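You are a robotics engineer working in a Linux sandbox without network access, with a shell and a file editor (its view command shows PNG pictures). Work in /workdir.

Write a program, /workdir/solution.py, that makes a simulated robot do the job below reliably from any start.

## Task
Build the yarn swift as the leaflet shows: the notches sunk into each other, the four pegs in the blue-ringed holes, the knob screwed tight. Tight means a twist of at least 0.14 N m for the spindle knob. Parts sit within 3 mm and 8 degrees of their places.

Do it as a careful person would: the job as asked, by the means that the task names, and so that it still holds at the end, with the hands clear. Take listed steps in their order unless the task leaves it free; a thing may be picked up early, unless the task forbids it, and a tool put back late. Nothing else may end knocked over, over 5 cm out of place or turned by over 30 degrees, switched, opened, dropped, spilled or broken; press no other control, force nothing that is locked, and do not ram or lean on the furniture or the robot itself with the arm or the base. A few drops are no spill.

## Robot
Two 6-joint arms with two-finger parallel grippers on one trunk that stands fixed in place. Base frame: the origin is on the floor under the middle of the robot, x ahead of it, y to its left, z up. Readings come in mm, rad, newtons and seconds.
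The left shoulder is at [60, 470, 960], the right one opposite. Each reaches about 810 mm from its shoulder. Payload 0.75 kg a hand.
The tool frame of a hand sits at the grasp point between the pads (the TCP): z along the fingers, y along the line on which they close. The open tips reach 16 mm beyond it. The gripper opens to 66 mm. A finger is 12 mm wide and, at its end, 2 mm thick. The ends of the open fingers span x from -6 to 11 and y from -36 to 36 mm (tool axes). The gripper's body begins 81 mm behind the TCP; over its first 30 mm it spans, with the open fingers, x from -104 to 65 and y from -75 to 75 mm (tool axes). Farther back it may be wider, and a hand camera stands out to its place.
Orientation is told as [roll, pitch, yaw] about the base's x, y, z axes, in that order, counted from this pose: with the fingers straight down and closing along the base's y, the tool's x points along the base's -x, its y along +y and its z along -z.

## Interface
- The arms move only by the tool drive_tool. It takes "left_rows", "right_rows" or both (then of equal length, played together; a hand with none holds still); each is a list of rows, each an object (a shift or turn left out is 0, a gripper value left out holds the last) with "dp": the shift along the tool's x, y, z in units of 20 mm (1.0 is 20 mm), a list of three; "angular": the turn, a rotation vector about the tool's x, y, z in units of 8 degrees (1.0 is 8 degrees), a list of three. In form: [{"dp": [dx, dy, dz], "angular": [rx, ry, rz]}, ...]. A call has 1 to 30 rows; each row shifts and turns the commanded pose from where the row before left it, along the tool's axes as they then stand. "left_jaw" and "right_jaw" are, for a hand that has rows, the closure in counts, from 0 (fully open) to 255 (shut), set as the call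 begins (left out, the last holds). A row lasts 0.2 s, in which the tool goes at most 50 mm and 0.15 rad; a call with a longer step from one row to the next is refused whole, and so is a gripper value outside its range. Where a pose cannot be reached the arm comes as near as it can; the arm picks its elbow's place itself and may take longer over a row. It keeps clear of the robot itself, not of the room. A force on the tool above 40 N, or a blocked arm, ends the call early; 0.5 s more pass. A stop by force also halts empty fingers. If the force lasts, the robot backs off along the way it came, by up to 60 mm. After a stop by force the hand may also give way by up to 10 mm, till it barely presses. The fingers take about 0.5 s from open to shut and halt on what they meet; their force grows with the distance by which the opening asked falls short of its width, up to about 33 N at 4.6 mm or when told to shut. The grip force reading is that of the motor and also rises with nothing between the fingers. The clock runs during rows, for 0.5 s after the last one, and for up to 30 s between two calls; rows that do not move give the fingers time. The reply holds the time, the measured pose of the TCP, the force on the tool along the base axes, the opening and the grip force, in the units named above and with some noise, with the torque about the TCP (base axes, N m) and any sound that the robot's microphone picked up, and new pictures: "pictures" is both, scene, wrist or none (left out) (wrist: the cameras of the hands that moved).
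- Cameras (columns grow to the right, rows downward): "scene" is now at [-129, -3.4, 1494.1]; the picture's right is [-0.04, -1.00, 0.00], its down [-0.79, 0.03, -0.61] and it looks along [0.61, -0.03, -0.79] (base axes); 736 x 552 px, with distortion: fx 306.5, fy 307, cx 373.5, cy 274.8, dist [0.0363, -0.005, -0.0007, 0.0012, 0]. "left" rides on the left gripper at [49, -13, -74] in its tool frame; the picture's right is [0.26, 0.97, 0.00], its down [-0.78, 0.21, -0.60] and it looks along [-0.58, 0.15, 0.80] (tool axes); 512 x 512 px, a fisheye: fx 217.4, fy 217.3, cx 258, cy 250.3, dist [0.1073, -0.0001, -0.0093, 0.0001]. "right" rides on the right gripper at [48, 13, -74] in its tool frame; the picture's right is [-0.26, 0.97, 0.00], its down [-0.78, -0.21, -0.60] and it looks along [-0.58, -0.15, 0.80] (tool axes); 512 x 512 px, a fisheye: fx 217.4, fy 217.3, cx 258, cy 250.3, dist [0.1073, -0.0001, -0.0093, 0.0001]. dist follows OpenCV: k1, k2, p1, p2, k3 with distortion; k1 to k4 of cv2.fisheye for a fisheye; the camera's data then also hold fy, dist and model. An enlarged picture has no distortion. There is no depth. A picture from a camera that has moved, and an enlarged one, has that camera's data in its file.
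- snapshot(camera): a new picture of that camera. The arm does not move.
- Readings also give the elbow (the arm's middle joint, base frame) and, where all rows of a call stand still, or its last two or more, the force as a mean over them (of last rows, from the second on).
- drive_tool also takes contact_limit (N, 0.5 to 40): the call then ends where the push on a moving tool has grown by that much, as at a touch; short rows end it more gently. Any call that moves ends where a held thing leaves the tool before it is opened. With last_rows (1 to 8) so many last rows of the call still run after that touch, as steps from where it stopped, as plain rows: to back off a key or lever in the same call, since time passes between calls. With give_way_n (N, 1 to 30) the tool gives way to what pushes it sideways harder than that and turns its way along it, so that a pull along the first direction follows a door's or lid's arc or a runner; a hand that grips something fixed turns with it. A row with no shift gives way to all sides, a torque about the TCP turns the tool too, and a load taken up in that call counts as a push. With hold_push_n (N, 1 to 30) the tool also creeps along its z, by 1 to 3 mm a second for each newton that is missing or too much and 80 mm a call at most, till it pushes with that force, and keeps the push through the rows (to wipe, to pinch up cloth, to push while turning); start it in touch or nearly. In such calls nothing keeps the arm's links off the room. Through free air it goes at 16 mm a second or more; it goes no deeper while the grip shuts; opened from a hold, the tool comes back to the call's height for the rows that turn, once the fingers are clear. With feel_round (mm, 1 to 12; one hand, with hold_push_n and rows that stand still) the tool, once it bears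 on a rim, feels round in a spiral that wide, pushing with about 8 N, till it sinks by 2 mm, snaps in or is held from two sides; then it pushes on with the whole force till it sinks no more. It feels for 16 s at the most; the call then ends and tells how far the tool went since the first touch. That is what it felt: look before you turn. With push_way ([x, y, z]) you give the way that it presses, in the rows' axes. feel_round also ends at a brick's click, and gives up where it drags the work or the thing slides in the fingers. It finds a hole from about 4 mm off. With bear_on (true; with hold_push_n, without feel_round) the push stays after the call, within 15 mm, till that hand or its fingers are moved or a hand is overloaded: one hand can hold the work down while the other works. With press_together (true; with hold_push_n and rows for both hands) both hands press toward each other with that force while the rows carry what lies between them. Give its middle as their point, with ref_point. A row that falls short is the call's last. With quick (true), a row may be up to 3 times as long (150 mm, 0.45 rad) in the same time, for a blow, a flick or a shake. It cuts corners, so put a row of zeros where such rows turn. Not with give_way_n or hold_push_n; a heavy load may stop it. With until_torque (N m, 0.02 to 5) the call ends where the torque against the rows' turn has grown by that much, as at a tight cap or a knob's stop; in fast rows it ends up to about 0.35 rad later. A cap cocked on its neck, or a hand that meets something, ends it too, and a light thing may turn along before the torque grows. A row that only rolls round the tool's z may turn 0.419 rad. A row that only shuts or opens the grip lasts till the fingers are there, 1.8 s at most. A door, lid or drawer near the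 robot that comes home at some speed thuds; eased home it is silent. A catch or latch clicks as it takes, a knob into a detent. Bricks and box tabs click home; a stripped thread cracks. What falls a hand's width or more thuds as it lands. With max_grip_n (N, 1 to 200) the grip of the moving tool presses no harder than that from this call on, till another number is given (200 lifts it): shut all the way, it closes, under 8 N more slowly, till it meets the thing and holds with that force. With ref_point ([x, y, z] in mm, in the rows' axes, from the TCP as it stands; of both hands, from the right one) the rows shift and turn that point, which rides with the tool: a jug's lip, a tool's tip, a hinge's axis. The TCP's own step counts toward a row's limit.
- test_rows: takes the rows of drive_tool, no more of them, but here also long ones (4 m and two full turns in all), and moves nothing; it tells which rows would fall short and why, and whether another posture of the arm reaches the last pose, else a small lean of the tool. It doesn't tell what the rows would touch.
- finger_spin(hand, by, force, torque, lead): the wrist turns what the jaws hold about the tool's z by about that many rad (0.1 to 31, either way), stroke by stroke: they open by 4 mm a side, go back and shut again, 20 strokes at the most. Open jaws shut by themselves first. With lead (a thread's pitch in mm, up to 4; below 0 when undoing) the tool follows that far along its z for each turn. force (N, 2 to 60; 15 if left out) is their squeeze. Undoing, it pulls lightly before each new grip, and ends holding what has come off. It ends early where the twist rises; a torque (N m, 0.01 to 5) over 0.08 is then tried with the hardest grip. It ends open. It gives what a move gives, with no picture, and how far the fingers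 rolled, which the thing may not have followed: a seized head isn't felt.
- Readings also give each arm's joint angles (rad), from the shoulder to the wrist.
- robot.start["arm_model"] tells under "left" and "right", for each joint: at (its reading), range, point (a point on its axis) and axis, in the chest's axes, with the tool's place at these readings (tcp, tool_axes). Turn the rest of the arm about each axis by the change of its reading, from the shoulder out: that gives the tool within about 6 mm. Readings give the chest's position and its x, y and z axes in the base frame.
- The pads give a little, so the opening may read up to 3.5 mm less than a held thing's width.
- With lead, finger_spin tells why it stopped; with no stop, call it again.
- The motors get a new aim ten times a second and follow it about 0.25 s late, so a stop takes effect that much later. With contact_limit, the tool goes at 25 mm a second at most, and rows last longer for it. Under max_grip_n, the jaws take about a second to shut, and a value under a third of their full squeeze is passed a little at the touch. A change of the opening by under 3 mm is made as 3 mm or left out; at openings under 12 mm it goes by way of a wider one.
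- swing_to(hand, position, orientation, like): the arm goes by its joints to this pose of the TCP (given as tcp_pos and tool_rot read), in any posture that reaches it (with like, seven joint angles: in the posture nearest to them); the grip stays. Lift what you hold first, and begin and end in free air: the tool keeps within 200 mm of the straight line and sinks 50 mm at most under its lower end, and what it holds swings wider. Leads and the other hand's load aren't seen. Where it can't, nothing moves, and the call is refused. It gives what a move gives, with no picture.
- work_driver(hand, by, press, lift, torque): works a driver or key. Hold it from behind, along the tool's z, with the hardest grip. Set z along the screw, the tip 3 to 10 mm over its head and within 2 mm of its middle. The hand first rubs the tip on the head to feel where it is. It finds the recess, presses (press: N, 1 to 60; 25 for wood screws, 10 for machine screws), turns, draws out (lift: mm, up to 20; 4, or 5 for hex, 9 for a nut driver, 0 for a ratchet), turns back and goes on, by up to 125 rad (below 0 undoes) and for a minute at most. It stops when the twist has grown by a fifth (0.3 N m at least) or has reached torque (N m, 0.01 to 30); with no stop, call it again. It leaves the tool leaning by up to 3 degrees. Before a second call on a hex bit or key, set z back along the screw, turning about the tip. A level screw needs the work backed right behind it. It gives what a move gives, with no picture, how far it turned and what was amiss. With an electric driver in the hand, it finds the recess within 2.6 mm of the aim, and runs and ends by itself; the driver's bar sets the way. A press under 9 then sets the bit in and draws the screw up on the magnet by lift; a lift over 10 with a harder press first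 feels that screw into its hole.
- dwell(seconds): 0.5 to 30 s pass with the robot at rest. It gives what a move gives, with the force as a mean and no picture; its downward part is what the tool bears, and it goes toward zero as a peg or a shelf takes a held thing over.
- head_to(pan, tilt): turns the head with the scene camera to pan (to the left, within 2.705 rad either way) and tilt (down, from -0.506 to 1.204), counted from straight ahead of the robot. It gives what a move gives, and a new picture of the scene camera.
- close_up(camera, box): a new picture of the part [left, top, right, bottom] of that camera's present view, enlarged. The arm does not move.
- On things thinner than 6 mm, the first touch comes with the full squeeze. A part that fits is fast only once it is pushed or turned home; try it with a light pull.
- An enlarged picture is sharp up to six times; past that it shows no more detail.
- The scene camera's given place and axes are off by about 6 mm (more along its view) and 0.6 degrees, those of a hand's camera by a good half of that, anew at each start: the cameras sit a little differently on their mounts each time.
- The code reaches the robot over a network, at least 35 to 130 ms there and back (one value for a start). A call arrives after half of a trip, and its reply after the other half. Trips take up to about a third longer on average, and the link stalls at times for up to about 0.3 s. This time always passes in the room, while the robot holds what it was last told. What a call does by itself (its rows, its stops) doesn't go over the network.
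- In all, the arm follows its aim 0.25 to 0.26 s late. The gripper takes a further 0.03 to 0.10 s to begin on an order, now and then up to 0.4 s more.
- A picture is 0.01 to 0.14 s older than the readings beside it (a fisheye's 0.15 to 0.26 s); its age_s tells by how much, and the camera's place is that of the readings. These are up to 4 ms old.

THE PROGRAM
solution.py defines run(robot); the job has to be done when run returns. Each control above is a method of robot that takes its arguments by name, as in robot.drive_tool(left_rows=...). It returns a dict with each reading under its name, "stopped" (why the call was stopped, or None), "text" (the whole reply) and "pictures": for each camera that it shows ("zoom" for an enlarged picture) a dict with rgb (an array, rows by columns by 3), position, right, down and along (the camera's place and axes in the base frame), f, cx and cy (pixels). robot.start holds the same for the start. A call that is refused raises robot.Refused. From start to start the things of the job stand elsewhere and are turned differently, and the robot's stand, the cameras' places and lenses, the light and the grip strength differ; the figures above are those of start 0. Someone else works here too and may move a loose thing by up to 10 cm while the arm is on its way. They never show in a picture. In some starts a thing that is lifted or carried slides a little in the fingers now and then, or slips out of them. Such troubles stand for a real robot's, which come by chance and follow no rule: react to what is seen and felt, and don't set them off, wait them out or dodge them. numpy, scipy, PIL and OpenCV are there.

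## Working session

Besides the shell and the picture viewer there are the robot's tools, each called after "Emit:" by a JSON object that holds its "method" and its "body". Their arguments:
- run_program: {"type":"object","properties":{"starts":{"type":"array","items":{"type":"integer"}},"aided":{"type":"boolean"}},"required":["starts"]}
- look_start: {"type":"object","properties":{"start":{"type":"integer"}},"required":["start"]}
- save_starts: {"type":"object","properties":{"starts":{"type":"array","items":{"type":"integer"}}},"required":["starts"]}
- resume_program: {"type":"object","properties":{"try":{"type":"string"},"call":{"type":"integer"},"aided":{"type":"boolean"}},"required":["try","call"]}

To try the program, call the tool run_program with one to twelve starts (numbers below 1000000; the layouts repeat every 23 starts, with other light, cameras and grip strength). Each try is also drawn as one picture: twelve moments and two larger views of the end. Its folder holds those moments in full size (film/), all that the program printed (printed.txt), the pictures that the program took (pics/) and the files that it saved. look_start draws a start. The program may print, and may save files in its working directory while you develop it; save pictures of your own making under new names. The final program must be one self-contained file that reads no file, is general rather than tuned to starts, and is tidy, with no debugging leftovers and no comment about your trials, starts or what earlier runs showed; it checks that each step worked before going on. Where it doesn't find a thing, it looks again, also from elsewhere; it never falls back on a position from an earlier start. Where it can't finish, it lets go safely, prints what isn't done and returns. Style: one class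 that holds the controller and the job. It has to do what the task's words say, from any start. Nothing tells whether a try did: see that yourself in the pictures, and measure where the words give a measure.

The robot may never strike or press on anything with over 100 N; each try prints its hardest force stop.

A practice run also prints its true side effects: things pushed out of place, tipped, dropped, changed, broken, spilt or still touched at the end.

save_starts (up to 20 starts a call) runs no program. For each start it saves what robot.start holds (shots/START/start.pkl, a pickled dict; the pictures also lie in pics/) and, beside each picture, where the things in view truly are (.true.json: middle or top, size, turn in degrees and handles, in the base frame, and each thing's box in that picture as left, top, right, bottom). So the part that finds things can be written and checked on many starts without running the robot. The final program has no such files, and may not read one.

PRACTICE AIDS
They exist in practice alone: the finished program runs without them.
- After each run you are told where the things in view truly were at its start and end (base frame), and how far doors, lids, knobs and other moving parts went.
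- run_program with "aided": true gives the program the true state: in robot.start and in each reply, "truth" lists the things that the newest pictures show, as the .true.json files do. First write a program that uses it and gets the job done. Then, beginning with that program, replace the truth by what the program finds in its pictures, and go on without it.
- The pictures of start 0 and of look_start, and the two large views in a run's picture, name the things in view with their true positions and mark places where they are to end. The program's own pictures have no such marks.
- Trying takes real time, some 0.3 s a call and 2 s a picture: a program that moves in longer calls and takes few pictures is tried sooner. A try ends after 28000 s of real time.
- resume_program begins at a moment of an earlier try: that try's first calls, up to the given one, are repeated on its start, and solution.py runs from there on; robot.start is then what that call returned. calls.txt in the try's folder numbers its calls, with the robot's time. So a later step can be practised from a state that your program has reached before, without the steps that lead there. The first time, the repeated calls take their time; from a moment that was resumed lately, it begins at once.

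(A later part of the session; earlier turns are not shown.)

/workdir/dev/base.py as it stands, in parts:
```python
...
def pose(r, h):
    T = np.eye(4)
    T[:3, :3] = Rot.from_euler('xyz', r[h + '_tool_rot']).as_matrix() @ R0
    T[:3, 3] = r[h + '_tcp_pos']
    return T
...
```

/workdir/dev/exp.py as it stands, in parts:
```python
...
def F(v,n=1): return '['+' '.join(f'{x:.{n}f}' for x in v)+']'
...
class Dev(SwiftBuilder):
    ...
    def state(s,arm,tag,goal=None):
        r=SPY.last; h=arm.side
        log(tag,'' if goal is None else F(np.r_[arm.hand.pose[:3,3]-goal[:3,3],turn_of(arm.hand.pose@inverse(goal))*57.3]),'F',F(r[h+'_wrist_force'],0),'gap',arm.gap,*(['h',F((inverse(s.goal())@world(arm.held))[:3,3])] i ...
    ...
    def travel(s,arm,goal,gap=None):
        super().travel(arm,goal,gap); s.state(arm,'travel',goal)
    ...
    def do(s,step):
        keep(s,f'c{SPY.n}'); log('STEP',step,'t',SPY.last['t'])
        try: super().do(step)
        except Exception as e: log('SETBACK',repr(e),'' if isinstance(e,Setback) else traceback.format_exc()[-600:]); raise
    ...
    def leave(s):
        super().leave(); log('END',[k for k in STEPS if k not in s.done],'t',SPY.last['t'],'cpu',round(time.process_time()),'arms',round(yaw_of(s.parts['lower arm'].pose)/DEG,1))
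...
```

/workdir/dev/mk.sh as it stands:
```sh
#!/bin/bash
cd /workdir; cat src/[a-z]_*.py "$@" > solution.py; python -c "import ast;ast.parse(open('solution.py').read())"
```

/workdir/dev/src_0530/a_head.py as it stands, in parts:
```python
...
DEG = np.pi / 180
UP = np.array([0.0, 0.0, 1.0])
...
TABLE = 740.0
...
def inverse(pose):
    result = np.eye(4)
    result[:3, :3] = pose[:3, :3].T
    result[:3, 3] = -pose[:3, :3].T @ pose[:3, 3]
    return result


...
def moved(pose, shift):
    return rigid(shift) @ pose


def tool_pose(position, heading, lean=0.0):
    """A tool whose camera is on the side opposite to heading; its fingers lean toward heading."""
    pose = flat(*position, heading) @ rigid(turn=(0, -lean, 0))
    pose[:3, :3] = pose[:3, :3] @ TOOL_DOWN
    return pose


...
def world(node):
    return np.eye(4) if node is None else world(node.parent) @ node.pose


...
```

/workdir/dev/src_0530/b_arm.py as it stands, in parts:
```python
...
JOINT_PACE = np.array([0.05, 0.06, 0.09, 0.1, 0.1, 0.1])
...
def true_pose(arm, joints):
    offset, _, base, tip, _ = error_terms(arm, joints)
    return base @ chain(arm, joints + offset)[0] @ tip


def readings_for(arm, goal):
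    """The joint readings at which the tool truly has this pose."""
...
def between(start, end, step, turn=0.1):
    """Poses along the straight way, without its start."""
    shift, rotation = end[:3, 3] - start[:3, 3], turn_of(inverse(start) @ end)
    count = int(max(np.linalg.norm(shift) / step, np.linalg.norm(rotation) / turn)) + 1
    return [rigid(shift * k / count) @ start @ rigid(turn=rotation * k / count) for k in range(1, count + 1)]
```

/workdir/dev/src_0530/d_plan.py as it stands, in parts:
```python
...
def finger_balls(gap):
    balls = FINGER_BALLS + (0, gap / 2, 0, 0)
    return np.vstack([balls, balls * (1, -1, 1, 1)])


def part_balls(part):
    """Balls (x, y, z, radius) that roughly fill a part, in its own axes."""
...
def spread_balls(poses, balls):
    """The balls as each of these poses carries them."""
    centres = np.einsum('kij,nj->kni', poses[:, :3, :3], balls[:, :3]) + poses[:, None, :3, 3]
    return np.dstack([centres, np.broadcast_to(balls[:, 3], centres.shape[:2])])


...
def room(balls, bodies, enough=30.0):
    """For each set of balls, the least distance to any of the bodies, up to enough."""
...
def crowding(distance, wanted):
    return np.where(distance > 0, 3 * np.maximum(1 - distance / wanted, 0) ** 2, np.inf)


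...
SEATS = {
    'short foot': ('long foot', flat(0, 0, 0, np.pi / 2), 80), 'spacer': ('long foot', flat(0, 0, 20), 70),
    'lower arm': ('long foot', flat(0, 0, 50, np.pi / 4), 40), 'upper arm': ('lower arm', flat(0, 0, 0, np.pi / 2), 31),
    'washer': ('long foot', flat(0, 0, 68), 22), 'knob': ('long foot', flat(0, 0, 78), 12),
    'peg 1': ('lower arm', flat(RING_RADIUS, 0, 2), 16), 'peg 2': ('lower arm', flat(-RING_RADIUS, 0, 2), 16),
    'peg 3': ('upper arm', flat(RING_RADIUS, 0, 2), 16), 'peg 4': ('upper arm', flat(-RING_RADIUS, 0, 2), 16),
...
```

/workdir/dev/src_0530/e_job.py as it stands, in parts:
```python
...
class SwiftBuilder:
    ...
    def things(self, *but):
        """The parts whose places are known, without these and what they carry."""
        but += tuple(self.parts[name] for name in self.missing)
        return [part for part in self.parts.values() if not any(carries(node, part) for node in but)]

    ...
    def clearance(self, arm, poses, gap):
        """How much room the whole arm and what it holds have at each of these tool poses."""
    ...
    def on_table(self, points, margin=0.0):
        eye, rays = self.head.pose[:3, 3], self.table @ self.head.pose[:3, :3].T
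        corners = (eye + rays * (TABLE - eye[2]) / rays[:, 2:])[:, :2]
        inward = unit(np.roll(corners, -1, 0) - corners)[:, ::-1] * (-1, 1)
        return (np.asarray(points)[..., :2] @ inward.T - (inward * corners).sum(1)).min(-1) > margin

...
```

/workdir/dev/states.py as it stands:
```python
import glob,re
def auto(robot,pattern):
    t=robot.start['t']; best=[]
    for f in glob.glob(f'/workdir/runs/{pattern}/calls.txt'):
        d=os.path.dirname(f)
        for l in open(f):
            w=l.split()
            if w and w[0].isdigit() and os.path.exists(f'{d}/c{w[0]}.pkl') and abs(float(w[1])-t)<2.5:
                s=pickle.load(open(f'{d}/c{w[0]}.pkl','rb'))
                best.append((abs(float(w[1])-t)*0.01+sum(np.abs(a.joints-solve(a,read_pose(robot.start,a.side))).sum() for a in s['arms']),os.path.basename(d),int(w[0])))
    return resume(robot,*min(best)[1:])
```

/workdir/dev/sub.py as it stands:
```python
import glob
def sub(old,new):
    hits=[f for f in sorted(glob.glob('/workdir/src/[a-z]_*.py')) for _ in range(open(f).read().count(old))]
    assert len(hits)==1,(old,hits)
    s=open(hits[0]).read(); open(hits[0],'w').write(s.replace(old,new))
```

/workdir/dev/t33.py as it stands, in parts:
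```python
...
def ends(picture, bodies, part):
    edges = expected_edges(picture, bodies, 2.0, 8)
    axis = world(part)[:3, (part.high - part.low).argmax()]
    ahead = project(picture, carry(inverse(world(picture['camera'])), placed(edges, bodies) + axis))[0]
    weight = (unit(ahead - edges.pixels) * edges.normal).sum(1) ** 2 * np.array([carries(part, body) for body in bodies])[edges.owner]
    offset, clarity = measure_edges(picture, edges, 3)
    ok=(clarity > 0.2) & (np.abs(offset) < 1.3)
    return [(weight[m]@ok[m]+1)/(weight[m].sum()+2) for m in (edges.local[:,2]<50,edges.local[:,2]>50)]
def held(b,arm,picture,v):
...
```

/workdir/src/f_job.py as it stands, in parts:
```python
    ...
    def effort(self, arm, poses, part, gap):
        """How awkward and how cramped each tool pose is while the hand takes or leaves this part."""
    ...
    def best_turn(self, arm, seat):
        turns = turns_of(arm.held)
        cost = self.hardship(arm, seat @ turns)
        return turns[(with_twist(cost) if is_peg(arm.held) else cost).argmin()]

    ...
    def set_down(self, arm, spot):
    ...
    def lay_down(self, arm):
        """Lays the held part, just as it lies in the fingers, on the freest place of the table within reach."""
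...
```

```bash
cd /workdir/dev && grep -n "JOINT_PACE" ../src/*.py && cat > /tmp/e1.py <<'EOF'
from sub import sub
sub('''by the lowest way that keeps clear of everything."""''','''by the lowest way that keeps clear, folding the elbow if need be."""''')
sub("""        for height in low + np.array([0, 25, 50, 75, 100, 130, 160, 200, 250, 300]):
""","""        for folds, height in itertools.product((0, 1), low + np.array([0, 25, 50, 75, 100, 130, 160, 200, 250, 300])):
""")
sub("""            path = [readings_for(arm, pose) for pose in between(start, raised[0], 20)]
            path += list(np.linspace(*ends, int(np.max(np.abs(ends[1] - ends[0]) / JOINT_PACE)) + 2))
""","""            count = int(np.max(np.abs(ends[1] - ends[0]) / JOINT_PACE)) + 2 + 8 * folds
            path = [readings_for(arm, pose) for pose in between(start, raised[0], 20)]
            path += list(np.linspace(*ends, count) + np.outer(1 - np.linspace(-1, 1, count) ** 4, folds * FOLD))
""")
EOF
PYTHONPATH=$PYTHONPATH:. python /tmp/e1.py; sed -i 's/^\(JOINT_PACE = .*\)$/\1\nFOLD = np.array([0, -0.22, 0.45, 0, -0.23, 0])/' ../src/*.py; cat ../src/b_arm.py; cd ..; dev/mk.sh dev/exp.py; cd dev; cat > t39.py <<'EOF'
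from replay import *
for run,n in (('084_start201',201),('081_start189',205)):
    b=state('../runs/'+run,n); b.misses=[]
    arm=b.arms[0]; part=arm.held; parent=b.parts['lower arm']; seat=SEATS[part.name][1]
    seat=seat@b.best_turn(arm,world(parent)@seat)
    goal=world(parent)@moved(seat,51*UP)@inverse(part.pose)
    def drive(arm,path,gap):
        poses = np.array([true_pose(arm, joints) for joints in path])
        print(F(b.clearance(arm,poses,arm.gap),0),F(poses[:,2,3],0),np.abs(np.diff(path,axis=0)).max(0),sep='\n')
    b.drive=drive; b.travel(arm,goal)
EOF
python t39.py
```

```text
../src/b_arm.py:6:JOINT_PACE = np.array([0.05, 0.06, 0.09, 0.1, 0.1, 0.1])
../src/e_job.py:164:            path += list(np.linspace(*ends, int(np.max(np.abs(ends[1] - ends[0]) / JOINT_PACE)) + 2))


# ---------------------------------------------------------------- arms

JOINT_AXES = np.eye(3)[[2, 1, 1, 0, 1, 0]]
JOINT_PACE = np.array([0.05, 0.06, 0.09, 0.1, 0.1, 0.1])
FOLD = np.array([0, -0.22, 0.45, 0, -0.23, 0])
FLANGE = rigid(turn=(0, np.pi / 2, 0))

# How far each joint trails its command: its droop and its friction, and how both grow with its load.
LAGS = np.array([[0, 0, 2, 0], [-10, -43, 13, 13], [-9, 0, 7, 0], [0, 0, 2.5, 0], [0, 0, 2.5, 0], [0, 0, 2, 0]]) / 1000
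LAG_SIGMAS = np.array([[4, 0, 1, 0], [8, 15, 4, 4], [8, 0, 3, 0], [4, 5, 2, 0], [4, 5, 1.5, 0], [4, 0, 1.5, 0]]) / 1000

# How far the arm may differ from its readings: joint zeros, joint sag, base, tool, and a local rest.
ERROR_SIGMAS = np.array([[0.025, 0.025, 0.025, 0.035, 0.035, 0.08], [0.02] * 6, [12, 12, 3, 0.005, 0.005, 0.005],
                         [1, 1, 1, 0.006, 0.006, 0.006], [0.8, 0.8, 0.8, 0.003, 0.003, 0.003]])


def read_pose(reply, side):
    pose = rigid(reply[side + '_tcp_pos'])
    pose[:3, :3] = Rotation.from_euler('xyz', reply[side + '_tool_rot']).as_matrix() @ TOOL_DOWN
    return pose


def chain(arm, joints):
    """The tool's pose, the joints' axes and the joints' places at these angles."""
    pose, axes, points = rigid(arm.shoulder), [], []
    for axis, angle, length in zip(JOINT_AXES, joints, arm.lengths):
        axes.append(pose[:3, :3] @ axis)
        points.append(pose[:3, 3].copy())
        pose = pose @ rigid(turn=axis * angle)
        pose[:3, 3] += length * pose[:3, 0]
    return pose @ FLANGE, np.array(axes), np.array(points)


def solve(arm, poses):
    """The joint angles, elbow up, for one tool pose or many."""
    _, upper, fore, _, _, hand = arm.lengths
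    x, y, z = np.moveaxis(poses[..., :3, 3] - hand * poses[..., :3, 2] - arm.shoulder, -1, 0)
    swing = np.arctan2(y, x)
    bend = np.arccos(np.clip((x * x + y * y + z * z - upper ** 2 - fore ** 2) / (2 * upper * fore), -1, 1))
    lift = -np.arctan2(z, np.hypot(x, y)) - np.arctan2(fore * np.sin(bend), upper + fore * np.cos(bend))
    forearm = Rotation.from_euler('ZY', np.stack([swing, lift + bend], -1)).as_matrix()
    rest = np.swapaxes(forearm, -1, -2) @ poses[..., :3, :3] @ FLANGE[:3, :3].T
    return np.stack([swing, lift, bend, np.arctan2(rest[..., 1, 0], -rest[..., 2, 0]),
                     np.arccos(np.clip(rest[..., 0, 0], -1, 1)), np.arctan2(rest[..., 0, 1], rest[..., 0, 2])], -1)


def make_arm(start, side):
    model, chest = start['arm_model'][side], np.array(start['chest position'])
    points, tcp = np.array(model['point'])[JOINTS] + chest, np.array(model['tcp']) + chest
    upper, fore, hand = np.linalg.norm(np.diff([points[1], points[2], points[4], tcp], axis=0), axis=1)
    arm = SimpleNamespace(side=side, shoulder=points[1], lengths=(0, upper, fore, 0, 0, hand))
    arm.joints = solve(arm, read_pose(start, side))
    sense = np.sign((chain(arm, arm.joints)[1] * np.array(model['axis'])[JOINTS]).sum(1))
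    travel = (np.array(model['range'])[JOINTS].T - np.array(model['at'])[JOINTS]) * sense
    arm.lowest, arm.highest = np.sort(arm.joints + travel, axis=0)
    arm.lowest[[2, 4]] = 0.2
    arm.command = arm.joints
    arm.lags, arm.lag_doubt = LAGS.copy(), np.eye(4) * LAG_SIGMAS[:, None] ** 2
    arm.errors, arm.doubt, arm.seen_at = np.zeros((5, 6)), np.diag(ERROR_SIGMAS.ravel() ** 2), arm.joints
    arm.hand = frame(side, [box('unknown', -110, 24, -90, 90, -140, -78), box('unknown', -110, -100, -90, 90, -78, -60),
                            box('unknown', -50, 50, -50, 50, -hand - 40, -140)])
    arm.forearm = frame('forearm', [box('unknown', -50, fore + 40, -50, 50, -50, 50)])
    arm.hand.pose = read_pose(start, side)
    arm.camera = frame('camera', parent=arm.hand)
    arm.mount = inverse(arm.hand.pose) @ given_pose(start['pictures'][side])
    arm.camera.pose = arm.mount.copy()
    arm.fingers = [finger(sign, arm.hand) for sign in (1, -1)]
    arm.gap, arm.shut = start[side + '_finger_gap'], False
    arm.held = arm.held_gap = arm.hold = arm.source = None
    return arm


def error_terms(arm, joints):
    """At these readings: each joint's error, each joint's load, the base's error, the tool's error,
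    and the share of the last picture's local rest that still holds."""
    zero, sag, base, tool, local = arm.errors
    pose, axes, points = chain(arm, joints)
    load = -np.cross(axes, carry(pose, (0, 0, -150)) - points)[:, 2] / 500
    share = np.exp(-np.sum((joints - arm.seen_at) ** 2) / 0.5)
    tip = tool + share * local
    return (zero + sag * load, load, rigid(arm.shoulder + base[:3], base[3:]) @ rigid(-arm.shoulder),
            rigid(tip[:3], tip[3:]), share)


def true_pose(arm, joints):
    offset, _, base, tip, _ = error_terms(arm, joints)
    return base @ chain(arm, joints + offset)[0] @ tip


def readings_for(arm, goal):
    """The joint readings at which the tool truly has this pose."""
    joints = solve(arm, goal)
    for _ in range(3):
        offset, _, base, tip, _ = error_terms(arm, joints)
        joints = solve(arm, inverse(base) @ goal @ inverse(tip)) - offset
    return joints


def error_slopes(arm):
    """How the tool's pose, in its own axes, follows each of the arm's errors."""
    offset, load, *_ = error_terms(arm, arm.joints)
    pose, axes, points = chain(arm, arm.joints + offset)
    by_joint = np.vstack([np.cross(axes, pose[:3, 3] - points).T, axes.T])
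    by_base = np.eye(6)
    by_base[:3, 3:] = np.cross(np.eye(3), pose[:3, 3] - arm.shoulder).T
    to_tool = np.kron(np.eye(2), pose[:3, :3].T)
    return np.hstack([to_tool @ np.hstack([by_joint, by_joint * load, by_base]), np.eye(6), np.eye(6)])


def lag_terms(arm, joints, way):
    load = error_terms(arm, joints)[1] - (0, 0.7, 0.55, 0, 0, 0)
    return np.column_stack([np.ones(6), load, way * np.ones(6), way * load])


def command_for(arm, joints, way):
    """The command under which the joints come to rest at these readings, each moving the given way."""
    return joints + (lag_terms(arm, joints, way) * arm.lags).sum(1)


def learn_lags(arm, before, way):
    """Takes in how far the joints have stayed behind their command after a move through free air."""
    terms, travelled = lag_terms(arm, arm.joints, way), np.abs(arm.joints - before)
    missed = arm.command - arm.joints - (terms * arm.lags).sum(1)
    arm.lag_doubt[:, 0, 0] += (0.0008 + 0.003 * min(travelled.max(), 1)) ** 2
    cross = np.einsum('jab,jb->ja', arm.lag_doubt, terms)
    gain = cross / ((cross * terms).sum(1) + (0.002 + 0.003 * min(travelled.max(), 1)) ** 2)[:, None]
    gain *= ((way * missed > 0) | ((way != 0) & (travelled > 0.0015)))[:, None]
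    arm.lags = arm.lags + gain * missed[:, None]
    arm.lag_doubt -= gain[:, :, None] * cross[:, None]


def rows_through(poses):
    steps = [twist_of(inverse(a) @ b) for a, b in zip(poses, poses[1:])]
    return [{'dp': (step[:3] / 20).round(6).tolist(), 'angular': (step[3:] / (8 * DEG)).round(6).tolist()}
            for step in steps]


def between(start, end, step, turn=0.1):
    """Poses along the straight way, without its start."""
    shift, rotation = end[:3, 3] - start[:3, 3], turn_of(inverse(start) @ end)
    count = int(max(np.linalg.norm(shift) / step, np.linalg.norm(rotation) / turn)) + 1
    return [rigid(shift * k / count) @ start @ rigid(turn=rotation * k / count) for k in range(1, count + 1)]
[30 30 30 30 30 30 30 30 30 30 29 25 28 30 30 30 30 30 30 30 30 30 30 30 30 30 30 30 30 30 30 30 30 30 30 30 30 30 30 30 30 18]
[799 817 834 852 870 888 906 923 941 941 936 932 928 926 924 923 922 922 922 922 922 923 923 924 924 925 925 926 926 927 928 929 931 933 935 937 939 941 923 904 886 867]
[0.02 0.07 0.14 0.01 0.09 0.07]
[30 30 30 30 30 30 30 30 30 30 30 30 30 30 30 30 30 30 30 30 30 30 30 30 30 30 30 30 30 30 30 30 18]
[800 818 837 855 874 893 911 911 904 899 895 892 890 889 889 888 888 889 889 889 889 890 891 892 893 895 898 902 906 911 896 880 865]
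[0.03 0.08 0.16 0.02 0.09 0.06]
```

```bash
cd /workdir; cat > dev/x13.py <<'EOF'
def run(robot):
    b=auto(robot,'08[14]*')
    if SPY.n==200: b.setbacks['upper arm']=1; b.do('upper arm')
    else: b.lay_down(b.arms[0])
    b.leave()
EOF
dev/mk.sh dev/exp.py dev/states.py dev/x13.py
```

```text
(no output)
```

Emit:
{"method": "resume_program", "body": {"try": "084_start201", "call": 200}}

```text
start 201: the program ran to its end; ended at 432 s after 20 calls; force stops 0; side effects: none; picture: runs/085_start201/film.png
truly, at the start (base frame, mm): long swift foot middle [383.0, -294.0, 785.0], turned -109.0 degrees; short swift foot middle [380.0, 34.0, 750.0], turned -90.0 degrees; tall spacer middle [301.0, -48.0, 755.0], turned -78.0 degrees; lower swift arm middle [473.0, 449.0, 749.0], turned -148.0 degrees; upper swift arm middle [504.0, 289.0, 749.0], turned -4.0 degrees; nylon washer middle [568.0, -153.0, 745.0], turned 179.0 degrees; skein peg middle [522.0, -240.0, 802.0], turned -84.0 degrees; skein peg middle [527.0, -283.0, 802.0], turned -84.0 degrees; skein peg middle [532.0, -326.0, 802.0], turned -84.0 degrees; skein peg middle [537.0, -368.0, 802.0], turned -84.0 degrees; yarn guide post middle [542.0, -411.0, 810.0], turned -84.0 degrees; spindle knob middle [411.0, -532.0, 751.0], turned -43.0 degrees; peg block middle [532.0, -326.0, 752.0], turned -84.0 degrees
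truly, at the end (base frame, mm): long swift foot middle [383.0, -36.0, 785.0], turned -107.0 degrees; short swift foot middle [395.0, 2.0, 750.0], turned -16.0 degrees; tall spacer middle [395.0, 3.0, 775.0], turned 176.0 degrees; lower swift arm middle [395.0, 3.0, 799.0], turned -61.0 degrees; upper swift arm middle [394.0, 2.0, 799.0], turned -151.0 degrees; nylon washer middle [568.0, -153.0, 745.0], turned 179.0 degrees; skein peg middle [522.0, -240.0, 802.0], turned -84.0 degrees; skein peg middle [527.0, -283.0, 802.0], turned -84.0 degrees; skein peg middle [532.0, -326.0, 802.0], turned -84.0 degrees; skein peg middle [537.0, -368.0, 802.0], turned -84.0 degrees; yarn guide post middle [542.0, -411.0, 810.0], turned -84.0 degrees; spindle knob middle [411.0, -532.0, 751.0], turned -43.0 degrees
Not done: upper arm, washer, knob, peg 1, peg 2, peg 3, peg 4, post, final check
```

Emit:
{"method": "resume_program", "body": {"try": "081_start189", "call": 204}}

```text
start 189: the program ran to its end; ended at 459 s after 11 calls; force stops 0; side effects: none; picture: runs/086_start189/film.png
truly, at the start (base frame, mm): long swift foot middle [582.0, 237.0, 785.0], turned -171.0 degrees; short swift foot middle [425.0, 29.0, 750.0], turned 77.0 degrees; tall spacer middle [354.0, -373.0, 755.0], turned -103.0 degrees; lower swift arm middle [447.0, 459.0, 749.0], turned -177.0 degrees; upper swift arm middle [635.0, 361.0, 749.0], turned 178.0 degrees; nylon washer middle [592.0, 101.0, 745.0], turned -98.0 degrees; skein peg middle [592.0, -230.0, 802.0], turned -105.0 degrees; skein peg middle [580.0, -271.0, 802.0], turned -105.0 degrees; skein peg middle [569.0, -313.0, 802.0], turned -105.0 degrees; skein peg middle [557.0, -354.0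, 802.0], turned -105.0 degrees; yarn guide post middle [546.0, -395.0, 810.0], turned -105.0 degrees; spindle knob middle [608.0, -110.0, 751.0], turned -166.0 degrees
truly, at the end (base frame, mm): long swift foot middle [363.0, -18.0, 785.0], turned 120.0 degrees; short swift foot middle [383.0, -53.0, 750.0], turned 30.0 degrees; tall spacer middle [383.0, -53.0, 775.0], turned 63.0 degrees; lower swift arm middle [384.0, -52.0, 799.0], turned -13.0 degrees; upper swift arm middle [355.0, 100.0, 786.0], turned -89.0 degrees; nylon washer middle [592.0, 101.0, 745.0], turned -98.0 degrees; skein peg middle [592.0, -230.0, 802.0], turned -105.0 degrees; skein peg middle [580.0, -271.0, 802.0], turned -105.0 degrees; skein peg middle [569.0, -313.0, 802.0], turned -105.0 degrees; skein peg middle [557.0, -354.0, 802.0], turned -105.0 degrees; yarn guide post middle [546.0, -395.0, 810.0], turned -105.0 degrees; spindle knob middle [454.0, -331.0, 751.0], turned 104.0 degrees
Not done: upper arm, washer, knob, peg 1, peg 2, peg 3, peg 4, post, final check
```

```bash
cd /workdir/dev && cat > /tmp/e1.py <<'EOF'
from sub import sub
sub('''        """Lays the held part, just as it lies in the fingers, on the freest place of the table within reach."""
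        load = np.vstack([spread_balls(arm.held.pose[None], part_balls(arm.held))[0], finger_balls(arm.gap)])
        poses = np.array([tool_pose((x, y, TABLE + load[:, 2:].sum(1).max()), heading * DEG)
                          for x in range(290, 560, 30) for y in range(-540, 541, 30) for heading in (-90, 0, 90)])
        balls = spread_balls(poses, load)
        cost = self.effort(arm, poses, arm.held, arm.gap + 13) + crowding(room(balls, self.things(arm.hand)), 30)
        self.set_down(arm, poses[(cost + 50 * ~self.on_table(balls, 60).all(1)).argmin()] @ arm.held.pose)
''','''        """Lays the held part, as flat as the grip allows, on the freest place of the table within reach."""
        load = spread_balls(arm.held.pose[None], part_balls(arm.held))[0]
        poses = np.array([tool_pose((x, y, 0), heading * DEG, lean * DEG) for x in range(290, 561, 45)
                          for y in range(-540, 541, 45) for heading in (-90, 0, 90) for lean in range(-24, 49, 12)])
        poses[:, 2, 3] = TABLE - (spread_balls(poses, np.vstack([load, finger_balls(arm.gap)])) @ (0, 0, 1, -1)).min(1)
        balls = spread_balls(poses, load)
        cost = self.effort(arm, poses, arm.held, arm.gap + 13) + crowding(room(balls, self.things(arm.hand)), 30)
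        cost += balls[..., 2].mean(1) + 100 * ~self.on_table(balls, 60).all(1)
        self.set_down(arm, poses[cost.argmin()] @ arm.held.pose)
''')
EOF
PYTHONPATH=$PYTHONPATH:. python /tmp/e1.py; cd ..; dev/mk.sh dev/exp.py dev/states.py dev/x13.py
```

```text
(no output)
```

Emit:
{"method": "resume_program", "body": {"try": "081_start189", "call": 204}}

```text
start 189: the program ran to its end; ended at 456 s after 10 calls; force stops 0; side effects: none; picture: runs/087_start189/film.png
truly, at the start (base frame, mm): long swift foot middle [582.0, 237.0, 785.0], turned -171.0 degrees; short swift foot middle [425.0, 29.0, 750.0], turned 77.0 degrees; tall spacer middle [354.0, -373.0, 755.0], turned -103.0 degrees; lower swift arm middle [447.0, 459.0, 749.0], turned -177.0 degrees; upper swift arm middle [635.0, 361.0, 749.0], turned 178.0 degrees; nylon washer middle [592.0, 101.0, 745.0], turned -98.0 degrees; skein peg middle [592.0, -230.0, 802.0], turned -105.0 degrees; skein peg middle [580.0, -271.0, 802.0], turned -105.0 degrees; skein peg middle [569.0, -313.0, 802.0], turned -105.0 degrees; skein peg middle [557.0, -354.0, 802.0], turned -105.0 degrees; yarn guide post middle [546.0, -395.0, 810.0], turned -105.0 degrees; spindle knob middle [608.0, -110.0, 751.0], turned -166.0 degrees
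truly, at the end (base frame, mm): long swift foot middle [363.0, -18.0, 785.0], turned 120.0 degrees; short swift foot middle [383.0, -53.0, 750.0], turned 30.0 degrees; lower swift arm middle [384.0, -53.0, 799.0], turned -15.0 degrees; upper swift arm middle [337.0, 424.0, 749.0], turned -90.0 degrees; nylon washer middle [592.0, 101.0, 745.0], turned -98.0 degrees; skein peg middle [592.0, -230.0, 802.0], turned -105.0 degrees; skein peg middle [580.0, -271.0, 802.0], turned -105.0 degrees; skein peg middle [569.0, -313.0, 802.0], turned -105.0 degrees; skein peg middle [557.0, -354.0, 802.0], turned -105.0 degrees; yarn guide post middle [546.0, -395.0, 810.0], turned -105.0 degrees; spindle knob middle [454.0, -331.0, 751.0], turned 104.0 degrees
Not done: upper arm, washer, knob, peg 1, peg 2, peg 3, peg 4, post, final check
```

```bash
cd /workdir; dev/mk.sh dev/exp.py; rm -rf dev/src_0530; cp -r src dev/src_0700
```

```text
(no output)
```

Emit:
{"method": "run_program", "body": {"starts": [1001,1002,1003,1004,1005,1006,1007,1008,1009,1010,1011,1012]}}

```text
start 1001: the program ran to its end; ended at 802 s after 412 calls; force stops 0; side effects: none; picture: runs/088_start1001/film.png
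truly, at the start (base frame, mm): long swift foot middle [529.0, -95.0, 785.0], turned 148.0 degrees; short swift foot middle [395.0, 106.0, 750.0], turned 153.0 degrees; tall spacer middle [336.0, -11.0, 755.0], turned -30.0 degrees; lower swift arm middle [471.0, 373.0, 749.0], turned -180.0 degrees; upper swift arm middle [439.0, 319.0, 749.0], turned 2.0 degrees; nylon washer middle [343.0, -221.0, 745.0], turned 112.0 degrees; skein peg middle [636.0, -284.0, 802.0], turned -126.0 degrees; skein peg middle [611.0, -319.0, 802.0], turned -126.0 degrees; skein peg middle [586.0, -354.0, 802.0], turned -126.0 degrees; skein peg middle [561.0, -389.0, 802.0], turned -126.0 degrees; yarn guide post middle [536.0, -424.0, 810.0], turned -126.0 degrees; spindle knob middle [318.0, -485.0, 751.0], turned 23.0 degrees; peg block middle [586.0, -354.0, 752.0], turned -126.0 degrees
truly, at the end (base frame, mm): long swift foot middle [405.0, -49.0, 785.0], turned -32.0 degrees; short swift foot middle [370.0, -28.0, 750.0], turned -122.0 degrees; lower swift arm middle [370.0, -28.0, 799.0], turned 14.0 degrees; upper swift arm middle [371.0, -28.0, 799.0], turned 104.0 degrees; nylon washer middle [371.0, -28.0, 813.0], turned -82.0 degrees; skein peg middle [397.0, -134.0, 847.0], turned 14.0 degrees; skein peg middle [344.0, 78.0, 847.0], turned -76.0 degrees; skein peg middle [264.0, -54.0, 847.0], turned -167.0 degrees; skein peg middle [477.0, -1.0, 847.0], turned 14.0 degrees; yarn guide post middle [526.0, -124.0, 806.0], turned 148.0 degrees; spindle knob middle [371.0, -28.0, 830.0], turned 81.0 degrees
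The swift is built.

start 1002: the program ran to its end; ended at 784 s after 407 calls; force stops 0; side effects: none; picture: runs/088_start1002/film.png
truly, at the start (base frame, mm): long swift foot middle [505.0, -80.0, 785.0], turned 59.0 degrees; short swift foot middle [401.0, 133.0, 750.0], turned 165.0 degrees; tall spacer middle [311.0, -195.0, 755.0], turned 73.0 degrees; lower swift arm middle [449.0, 360.0, 749.0], turned -14.0 degrees; upper swift arm middle [506.0, 213.0, 749.0], turned 1.0 degrees; nylon washer middle [536.0, -278.0, 745.0], turned -101.0 degrees; skein peg middle [574.0, -374.0, 802.0], turned -125.0 degrees; skein peg middle [549.0, -409.0, 802.0], turned -125.0 degrees; skein peg middle [524.0, -445.0, 802.0], turned -125.0 degrees; skein peg middle [499.0, -480.0, 802.0], turned -125.0 degrees; yarn guide post middle [474.0, -515.0, 810.0], turned -125.0 degrees; spindle knob middle [299.0, -311.0, 751.0], turned 61.0 degrees; peg block middle [524.0, -445.0, 752.0], turned -125.0 degrees
truly, at the end (base frame, mm): long swift foot middle [368.0, -78.0, 785.0], turned -94.0 degrees; short swift foot middle [370.0, -39.0, 750.0], turned -4.0 degrees; tall spacer middle [370.0, -38.0, 775.0], turned -5.0 degrees; lower swift arm middle [371.0, -39.0, 799.0], turned 133.0 degrees; upper swift arm middle [371.0, -38.0, 799.0], turned -137.0 degrees; nylon washer middle [370.0, -38.0, 813.0], turned -1.0 degrees; skein peg middle [445.0, -121.0, 847.0], turned -49.0 degrees; skein peg middle [297.0, 41.0, 847.0], turned 42.0 degrees; skein peg middle [290.0, -113.0, 847.0], turned 45.0 degrees; skein peg middle [453.0, 36.0, 847.0], turned 41.0 degrees; yarn guide post middle [359.0, -220.0, 806.0], turned 86.0 degrees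; spindle knob middle [370.0, -38.0, 830.0], turned 177.0 degrees; peg block middle [521.0, -445.0, 752.0], turned -126.0 degrees
The swift is built.

start 1003: the program ran to its end; ended at 796 s after 410 calls; force stops 0; side effects: none; picture: runs/088_start1003/film.png
truly, at the start (base frame, mm): long swift foot middle [432.0, 10.0, 785.0], turned -162.0 degrees; short swift foot middle [416.0, 179.0, 750.0], turned -157.0 degrees; tall spacer middle [411.0, -329.0, 755.0], turned 155.0 degrees; lower swift arm middle [422.0, 477.0, 749.0], turned -154.0 degrees; upper swift arm middle [526.0, 325.0, 749.0], turned 3.0 degrees; nylon washer middle [587.0, -91.0, 745.0], turned -81.0 degrees; skein peg middle [522.0, -284.0, 802.0], turned -64.0 degrees; skein peg middle [542.0, -323.0, 802.0], turned -64.0 degrees; skein peg middle [561.0, -361.0, 802.0], turned -64.0 degrees; skein peg middle [580.0, -400.0, 802.0], turned -64.0 degrees; yarn guide post middle [599.0, -438.0, 810.0], turned -64.0 degrees; spindle knob middle [481.0, -105.0, 751.0], turned -54.0 degrees
truly, at the end (base frame, mm): long swift foot middle [355.0, -45.0, 785.0], turned -96.0 degrees; short swift foot middle [359.0, -5.0, 750.0], turned 174.0 degrees; tall spacer middle [359.0, -5.0, 775.0], turned 55.0 degrees; lower swift arm middle [359.0, -5.0, 799.0], turned 127.0 degrees; upper swift arm middle [359.0, -5.0, 799.0], turned 38.0 degrees; nylon washer middle [359.0, -5.0, 813.0], turned -97.0 degrees; skein peg middle [425.0, -91.0, 847.0], turned -52.0 degrees; skein peg middle [292.0, 82.0, 847.0], turned 38.0 degrees; skein peg middle [445.0, 63.0, 847.0], turned 40.0 degrees; skein peg middle [272.0, -74.0, 847.0], turned -51.0 degrees; yarn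 guide post middle [340.0, -186.0, 806.0], turned 84.0 degrees; spindle knob middle [359.0, -5.0, 830.0], turned -45.0 degrees
The swift is built.

start 1004: the program ran to its end; ended at 771 s after 383 calls; force stops 0; side effects: none; picture: runs/088_start1004/film.png
truly, at the start (base frame, mm): long swift foot middle [404.0, -32.0, 785.0], turned 76.0 degrees; short swift foot middle [414.0, 182.0, 750.0], turned 5.0 degrees; tall spacer middle [337.0, -238.0, 755.0], turned 152.0 degrees; lower swift arm middle [457.0, 352.0, 749.0], turned -176.0 degrees; upper swift arm middle [459.0, 276.0, 749.0], turned 5.0 degrees; nylon washer middle [533.0, -164.0, 745.0], turned 4.0 degrees; skein peg middle [541.0, -224.0, 802.0], turned -87.0 degrees; skein peg middle [543.0, -267.0, 802.0], turned -87.0 degrees; skein peg middle [544.0, -310.0, 802.0], turned -87.0 degrees; skein peg middle [546.0, -353.0, 802.0], turned -87.0 degrees; yarn guide post middle [548.0, -396.0, 810.0], turned -87.0 degrees; spindle knob middle [449.0, -472.0, 751.0], turned -9.0 degrees; peg block middle [544.0, -310.0, 752.0], turned -87.0 degrees
truly, at the end (base frame, mm): long swift foot middle [360.0, -47.0, 785.0], turned -92.0 degrees; short swift foot middle [361.0, -7.0, 750.0], turned 178.0 degrees; tall spacer middle [362.0, -7.0, 775.0], turned 60.0 degrees; lower swift arm middle [361.0, -7.0, 799.0], turned 135.0 degrees; upper swift arm middle [361.0, -7.0, 799.0], turned 45.0 degrees; nylon washer middle [361.0, -7.0, 813.0], turned 33.0 degrees; skein peg middle [439.0, -84.0, 847.0], turned -45.0 degrees; skein peg middle [283.0, 71.0, 847.0], turned 43.0 degrees; skein peg middle [438.0, 70.0, 847.0], turned 61.0 degrees; skein peg middle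 [283.0, -84.0, 847.0], turned -47.0 degrees; yarn guide post middle [355.0, -189.0, 806.0], turned -92.0 degrees; spindle knob middle [362.0, -7.0, 830.0], turned 79.0 degrees
The swift is built.

start 1005: the program ran to its end; ended at 906 s after 460 calls; force stops 0; side effects: none; picture: runs/088_start1005/film.png
truly, at the start (base frame, mm): long swift foot middle [460.0, -50.0, 785.0], turned -171.0 degrees; short swift foot middle [399.0, 166.0, 750.0], turned 174.0 degrees; tall spacer middle [298.0, -269.0, 755.0], turned 74.0 degrees; lower swift arm middle [563.0, 377.0, 749.0], turned 172.0 degrees; upper swift arm middle [554.0, 279.0, 749.0], turned -7.0 degrees; nylon washer middle [374.0, -281.0, 745.0], turned -170.0 degrees; skein peg middle [628.0, -303.0, 802.0], turned -110.0 degrees; skein peg middle [613.0, -344.0, 802.0], turned -110.0 degrees; skein peg middle [599.0, -384.0, 802.0], turned -110.0 degrees; skein peg middle [584.0, -424.0, 802.0], turned -110.0 degrees; yarn guide post middle [569.0, -465.0, 810.0], turned -110.0 degrees; spindle knob middle [490.0, -384.0, 751.0], turned -146.0 degrees; peg block middle [599.0, -384.0, 752.0], turned -110.0 degrees
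truly, at the end (base frame, mm): long swift foot middle [367.0, -59.0, 785.0], turned -92.0 degrees; short swift foot middle [368.0, -20.0, 750.0], turned -2.0 degrees; tall spacer middle [368.0, -19.0, 775.0], turned -16.0 degrees; lower swift arm middle [368.0, -19.0, 799.0], turned 135.0 degrees; upper swift arm middle [368.0, -19.0, 799.0], turned -135.0 degrees; nylon washer middle [369.0, -19.0, 813.0], turned -129.0 degrees; skein peg middle [291.0, 58.0, 847.0], turned 55.0 degrees; skein peg middle [446.0, -98.0, 847.0], turned -64.0 degrees; skein peg middle [447.0, 59.0, 847.0], turned -44.0 degrees; skein peg middle [290.0, -97.0, 847.0], turned -46.0 degrees; yarn guide post middle [363.0, -201.0, 806.0], turned 88.0 degrees; spindle knob middle [369.0, -19.0, 830.0], turned -62.0 degrees
spacer: the spacer is not where it was
lower arm: the lower arm has slipped out of the fingers
The swift is built.

start 1006: the program ran to its end; ended at 830 s after 418 calls; force stops 0; side effects: none; picture: runs/088_start1006/film.png
truly, at the start (base frame, mm): long swift foot middle [383.0, -294.0, 785.0], turned -109.0 degrees; short swift foot middle [380.0, 34.0, 750.0], turned -90.0 degrees; tall spacer middle [301.0, -48.0, 755.0], turned -78.0 degrees; lower swift arm middle [473.0, 449.0, 749.0], turned -148.0 degrees; upper swift arm middle [504.0, 289.0, 749.0], turned -4.0 degrees; nylon washer middle [568.0, -153.0, 745.0], turned 179.0 degrees; skein peg middle [522.0, -240.0, 802.0], turned -84.0 degrees; skein peg middle [527.0, -283.0, 802.0], turned -84.0 degrees; skein peg middle [532.0, -326.0, 802.0], turned -84.0 degrees; skein peg middle [537.0, -368.0, 802.0], turned -84.0 degrees; yarn guide post middle [542.0,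 -411.0, 810.0], turned -84.0 degrees; spindle knob middle [411.0, -532.0, 751.0], turned -43.0 degrees; peg block middle [532.0, -326.0, 752.0], turned -84.0 degrees; swift leaflet middle [725.0, 20.0, 873.0], turned -86.0 degrees
truly, at the end (base frame, mm): long swift foot middle [355.0, -29.0, 785.0], turned -97.0 degrees; short swift foot middle [360.0, 10.0, 750.0], turned -7.0 degrees; tall spacer middle [360.0, 11.0, 775.0], turned -179.0 degrees; lower swift arm middle [360.0, 11.0, 799.0], turned -52.0 degrees; upper swift arm middle [360.0, 11.0, 799.0], turned 37.0 degrees; nylon washer middle [360.0, 11.0, 813.0], turned 153.0 degrees; skein peg middle [292.0, 99.0, 847.0], turned 38.0 degrees; skein peg middle [427.0, -76.0, 847.0], turned -54.0 degrees; skein peg middle [273.0, -54.0, 847.0], turned 125.0 degrees; skein peg middle [447.0, 78.0, 847.0], turned 38.0 degrees; yarn guide post middle [336.0, -169.0, 806.0], turned -96.0 degrees; spindle knob middle [360.0, 11.0, 830.0], turned -81.0 degrees
The swift is built.

start 1007: the program ran to its end; ended at 535 s after 293 calls; force stops 1, the hardest at 41 N; side effects: none; picture: runs/088_start1007/film.png
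truly, at the start (base frame, mm): long swift foot middle [532.0, -5.0, 785.0], turned 95.0 degrees; short swift foot middle [630.0, 17.0, 750.0], turned -106.0 degrees; tall spacer middle [614.0, -215.0, 755.0], turned 17.0 degrees; lower swift arm middle [599.0, 450.0, 749.0], turned 18.0 degrees; upper swift arm middle [538.0, 264.0, 749.0], turned 20.0 degrees; nylon washer middle [375.0, -158.0, 745.0], turned 136.0 degrees; skein peg middle [560.0, -279.0, 802.0], turned -75.0 degrees; skein peg middle [571.0, -321.0, 802.0], turned -75.0 degrees; skein peg middle [582.0, -362.0, 802.0], turned -75.0 degrees; skein peg middle [593.0, -404.0, 802.0], turned -75.0 degrees; yarn guide post middle [604.0, -446.0, 810.0], turned -75.0 degrees; spindle knob middle [486.0, -224.0, 751.0], turned 23.0 degrees
truly, at the end (base frame, mm): long swift foot middle [420.0, -38.0, 785.0], turned -30.0 degrees; short swift foot middle [386.0, -17.0, 750.0], turned -120.0 degrees; tall spacer middle [386.0, -18.0, 775.0], turned -167.0 degrees; lower swift arm middle [599.0, 451.0, 749.0], turned 13.0 degrees; upper swift arm middle [538.0, 264.0, 749.0], turned 20.0 degrees; nylon washer middle [383.0, -252.0, 745.0], turned 136.0 degrees; skein peg middle [560.0, -279.0, 802.0], turned -75.0 degrees; skein peg middle [571.0, -321.0, 802.0], turned -75.0 degrees; skein peg middle [582.0, -362.0, 802.0], turned -75.0 degrees; skein peg middle [593.0, -404.0, 802.0], turned -75.0 degrees; yarn guide post middle [604.0, -446.0, 810.0], turned -75.0 degrees; spindle knob middle [486.0, -224.0, 751.0], turned 23.0 degrees
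short foot: the short foot has slipped out of the fingers
short foot: the short foot has slipped out of the fingers
short foot: the left hand was stopped on its way
lower arm: the lower arm has slipped out of the fingers
lower arm: there is no free way for the left hand
lower arm: there is no free way for the left hand
lower arm: there is no free way for the left hand
lower arm: there is no free way for the left hand
lower arm: there is no free way for the left hand
lower arm: there is no free way for the left hand
lower arm: there is no free way for the left hand
Not done: lower arm, upper arm, washer, knob, peg 1, peg 2, peg 3, peg 4, post, final check

start 1008: the program ran to its end; ended at 828 s after 412 calls; force stops 0; side effects: none; picture: runs/088_start1008/film.png
truly, at the start (base frame, mm): long swift foot middle [493.0, -112.0, 785.0], turned 84.0 degrees; short swift foot middle [432.0, 152.0, 750.0], turned 19.0 degrees; tall spacer middle [411.0, -176.0, 755.0], turned -119.0 degrees; lower swift arm middle [450.0, 383.0, 749.0], turned -30.0 degrees; upper swift arm middle [454.0, 252.0, 749.0], turned 0.0 degrees; nylon washer middle [295.0, -172.0, 745.0], turned -87.0 degrees; skein peg middle [615.0, -328.0, 802.0], turned -128.0 degrees; skein peg middle [589.0, -362.0, 802.0], turned -128.0 degrees; skein peg middle [563.0, -396.0, 802.0], turned -128.0 degrees; skein peg middle [536.0, -430.0, 802.0], turned -128.0 degrees; yarn guide post middle [510.0, -464.0, 810.0], turned -128.0 degrees; spindle knob middle [281.0, -445.0, 751.0], turned 116.0 degrees; peg block middle [563.0, -396.0, 752.0], turned -128.0 degrees
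truly, at the end (base frame, mm): long swift foot middle [407.0, -45.0, 785.0], turned -39.0 degrees; short swift foot middle [375.0, -20.0, 750.0], turned -129.0 degrees; lower swift arm middle [375.0, -20.0, 799.0], turned -173.0 degrees; upper swift arm middle [375.0, -21.0, 799.0], turned -83.0 degrees; nylon washer middle [375.0, -20.0, 813.0], turned 88.0 degrees; skein peg middle [361.0, 87.0, 847.0], turned -154.0 degrees; skein peg middle [482.0, -7.0, 847.0], turned -83.0 degrees; skein peg middle [266.0, -33.0, 847.0], turned -63.0 degrees; skein peg middle [388.0, -130.0, 847.0], turned -85.0 degrees; yarn guide post middle [518.0, -134.0, 806.0], turned -39.0 degrees; spindle knob middle [375.0, -20.0, 830.0], turned 69.0 degrees
lower arm: the lower arm is not where it was
The swift is built.

start 1009: the program ran to its end; ended at 901 s after 489 calls; force stops 0; side effects: none; picture: runs/088_start1009/film.png
truly, at the start (base frame, mm): long swift foot middle [505.0, 103.0, 785.0], turned 12.0 degrees; short swift foot middle [624.0, 224.0, 750.0], turned 0.0 degrees; tall spacer middle [488.0, -429.0, 755.0], turned 134.0 degrees; lower swift arm middle [552.0, 418.0, 749.0], turned -5.0 degrees; upper swift arm middle [581.0, 314.0, 749.0], turned 2.0 degrees; nylon washer middle [370.0, -89.0, 745.0], turned 142.0 degrees; skein peg middle [636.0, -172.0, 802.0], turned -101.0 degrees; skein peg middle [628.0, -214.0, 802.0], turned -101.0 degrees; skein peg middle [620.0, -256.0, 802.0], turned -101.0 degrees; skein peg middle [611.0, -298.0, 802.0], turned -101.0 degrees; yarn guide post middle [603.0, -340.0, 810.0], turned -101.0 degrees; spindle knob middle [469.0, -290.0, 751.0], turned 91.0 degrees
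truly, at the end (base frame, mm): long swift foot middle [384.0, -53.0, 785.0], turned -127.0 degrees; short swift foot middle [408.0, -22.0, 750.0], turned -37.0 degrees; tall spacer middle [409.0, -22.0, 775.0], turned -99.0 degrees; lower swift arm middle [409.0, -22.0, 799.0], turned -82.0 degrees; upper swift arm middle [408.0, -22.0, 799.0], turned 8.0 degrees; nylon washer middle [409.0, -22.0, 813.0], turned -164.0 degrees; skein peg middle [393.0, 86.0, 847.0], turned 8.0 degrees; skein peg middle [423.0, -132.0, 847.0], turned -84.0 degrees; skein peg middle [516.0, -9.0, 847.0], turned 6.0 degrees; skein peg middle [298.0, -38.0, 847.0], turned -81.0 degrees; yarn guide post middle [298.0, -166.0, 806.0], turned 53.0 degrees; spindle knob middle [409.0, -22.0, 830.0], turned -81.0 degrees
The swift is built.

start 1010: the program ran to its end; ended at 908 s after 460 calls; force stops 0; side effects: none; picture: runs/088_start1010/film.png
truly, at the start (base frame, mm): long swift foot middle [501.0, 101.0, 785.0], turned 79.0 degrees; short swift foot middle [355.0, 161.0, 750.0], turned -94.0 degrees; tall spacer middle [314.0, -137.0, 755.0], turned 1.0 degrees; lower swift arm middle [469.0, 443.0, 749.0], turned -177.0 degrees; upper swift arm middle [562.0, 362.0, 749.0], turned 1.0 degrees; nylon washer middle [387.0, -21.0, 745.0], turned -98.0 degrees; skein peg middle [386.0, -245.0, 802.0], turned -63.0 degrees; skein peg middle [405.0, -284.0, 802.0], turned -63.0 degrees; skein peg middle [424.0, -322.0, 802.0], turned -63.0 degrees; skein peg middle [443.0, -361.0, 802.0], turned -63.0 degrees; yarn guide post middle [463.0, -399.0, 810.0], turned -63.0 degrees; spindle knob middle [497.0, -151.0, 751.0], turned 92.0 degrees;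 peg block middle [424.0, -322.0, 752.0], turned -63.0 degrees
truly, at the end (base frame, mm): long swift foot middle [350.0, -47.0, 785.0], turned -129.0 degrees; short swift foot middle [375.0, -16.0, 750.0], turned 142.0 degrees; lower swift arm middle [375.0, -15.0, 799.0], turned -82.0 degrees; upper swift arm middle [375.0, -15.0, 799.0], turned 8.0 degrees; nylon washer middle [376.0, -15.0, 813.0], turned -109.0 degrees; skein peg middle [359.0, 93.0, 847.0], turned 10.0 degrees; skein peg middle [391.0, -123.0, 847.0], turned -81.0 degrees; skein peg middle [483.0, 1.0, 847.0], turned 7.0 degrees; skein peg middle [267.0, -31.0, 847.0], turned 7.0 degrees; yarn guide post middle [262.0, -157.0, 806.0], turned 51.0 degrees; spindle knob middle [375.0, -15.0, 830.0], turned -81.0 degrees
short foot: the short foot has slipped out of the fingers
The swift is built.

start 1011: the program ran to its end; ended at 809 s after 414 calls; force stops 0; side effects: none; picture: runs/088_start1011/film.png
truly, at the start (base frame, mm): long swift foot middle [436.0, 81.0, 785.0], turned -45.0 degrees; short swift foot middle [494.0, 276.0, 750.0], turned 1.0 degrees; tall spacer middle [299.0, -396.0, 755.0], turned 50.0 degrees; lower swift arm middle [492.0, 549.0, 749.0], turned -165.0 degrees; upper swift arm middle [467.0, 354.0, 749.0], turned -1.0 degrees; nylon washer middle [599.0, 80.0, 745.0], turned -7.0 degrees; skein peg middle [522.0, -108.0, 802.0], turned -81.0 degrees; skein peg middle [529.0, -151.0, 802.0], turned -81.0 degrees; skein peg middle [535.0, -193.0, 802.0], turned -81.0 degrees; skein peg middle [541.0, -236.0, 802.0], turned -81.0 degrees; yarn guide post middle [548.0, -279.0, 810.0], turned -81.0 degrees; spindle knob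 middle [678.0, -233.0, 751.0], turned -133.0 degrees; swift leaflet middle [786.0, 69.0, 873.0], turned -79.0 degrees
truly, at the end (base frame, mm): long swift foot middle [358.0, -32.0, 785.0], turned -111.0 degrees; short swift foot middle [372.0, 5.0, 750.0], turned 159.0 degrees; tall spacer middle [372.0, 5.0, 775.0], turned -61.0 degrees; lower swift arm middle [372.0, 5.0, 799.0], turned 116.0 degrees; upper swift arm middle [372.0, 5.0, 799.0], turned 26.0 degrees; nylon washer middle [373.0, 5.0, 813.0], turned -72.0 degrees; skein peg middle [420.0, -95.0, 847.0], turned -66.0 degrees; skein peg middle [322.0, 103.0, 847.0], turned 28.0 degrees; skein peg middle [274.0, -43.0, 847.0], turned 114.0 degrees; skein peg middle [470.0, 52.0, 847.0], turned 24.0 degrees; yarn guide post middle [309.0, -165.0, 806.0], turned 69.0 degrees; spindle knob middle [372.0, 5.0, 830.0], turned 62.0 degrees
The swift is built.

start 1012: the program ran to its end; ended at 844 s after 429 calls; force stops 0; side effects: none; picture: runs/088_start1012/film.png
truly, at the start (base frame, mm): long swift foot middle [569.0, -20.0, 785.0], turned 106.0 degrees; short swift foot middle [376.0, 194.0, 750.0], turned 92.0 degrees; tall spacer middle [464.0, -234.0, 755.0], turned -120.0 degrees; lower swift arm middle [567.0, 456.0, 749.0], turned 180.0 degrees; upper swift arm middle [583.0, 361.0, 749.0], turned -13.0 degrees; nylon washer middle [458.0, 30.0, 745.0], turned 166.0 degrees; skein peg middle [637.0, -230.0, 802.0], turned -104.0 degrees; skein peg middle [626.0, -271.0, 802.0], turned -104.0 degrees; skein peg middle [616.0, -313.0, 802.0], turned -104.0 degrees; skein peg middle [605.0, -355.0, 802.0], turned -104.0 degrees; yarn guide post middle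 [595.0, -397.0, 810.0], turned -104.0 degrees; spindle knob middle [491.0, -369.0, 751.0], turned -67.0 degrees
truly, at the end (base frame, mm): long swift foot middle [382.0, -62.0, 785.0], turned -124.0 degrees; short swift foot middle [404.0, -29.0, 750.0], turned -34.0 degrees; lower swift arm middle [404.0, -29.0, 799.0], turned 102.0 degrees; upper swift arm middle [404.0, -29.0, 799.0], turned 13.0 degrees; nylon washer middle [404.0, -29.0, 813.0], turned 40.0 degrees; skein peg middle [426.0, -138.0, 847.0], turned -80.0 degrees; skein peg middle [381.0, 78.0, 847.0], turned 11.0 degrees; skein peg middle [297.0, -53.0, 847.0], turned 102.0 degrees; skein peg middle [511.0, -5.0, 847.0], turned 12.0 degrees; yarn guide post middle [303.0, -180.0, 806.0], turned -123.0 degrees; spindle knob middle [404.0, -29.0, 830.0], turned 79.0 degrees
The swift is built.
```

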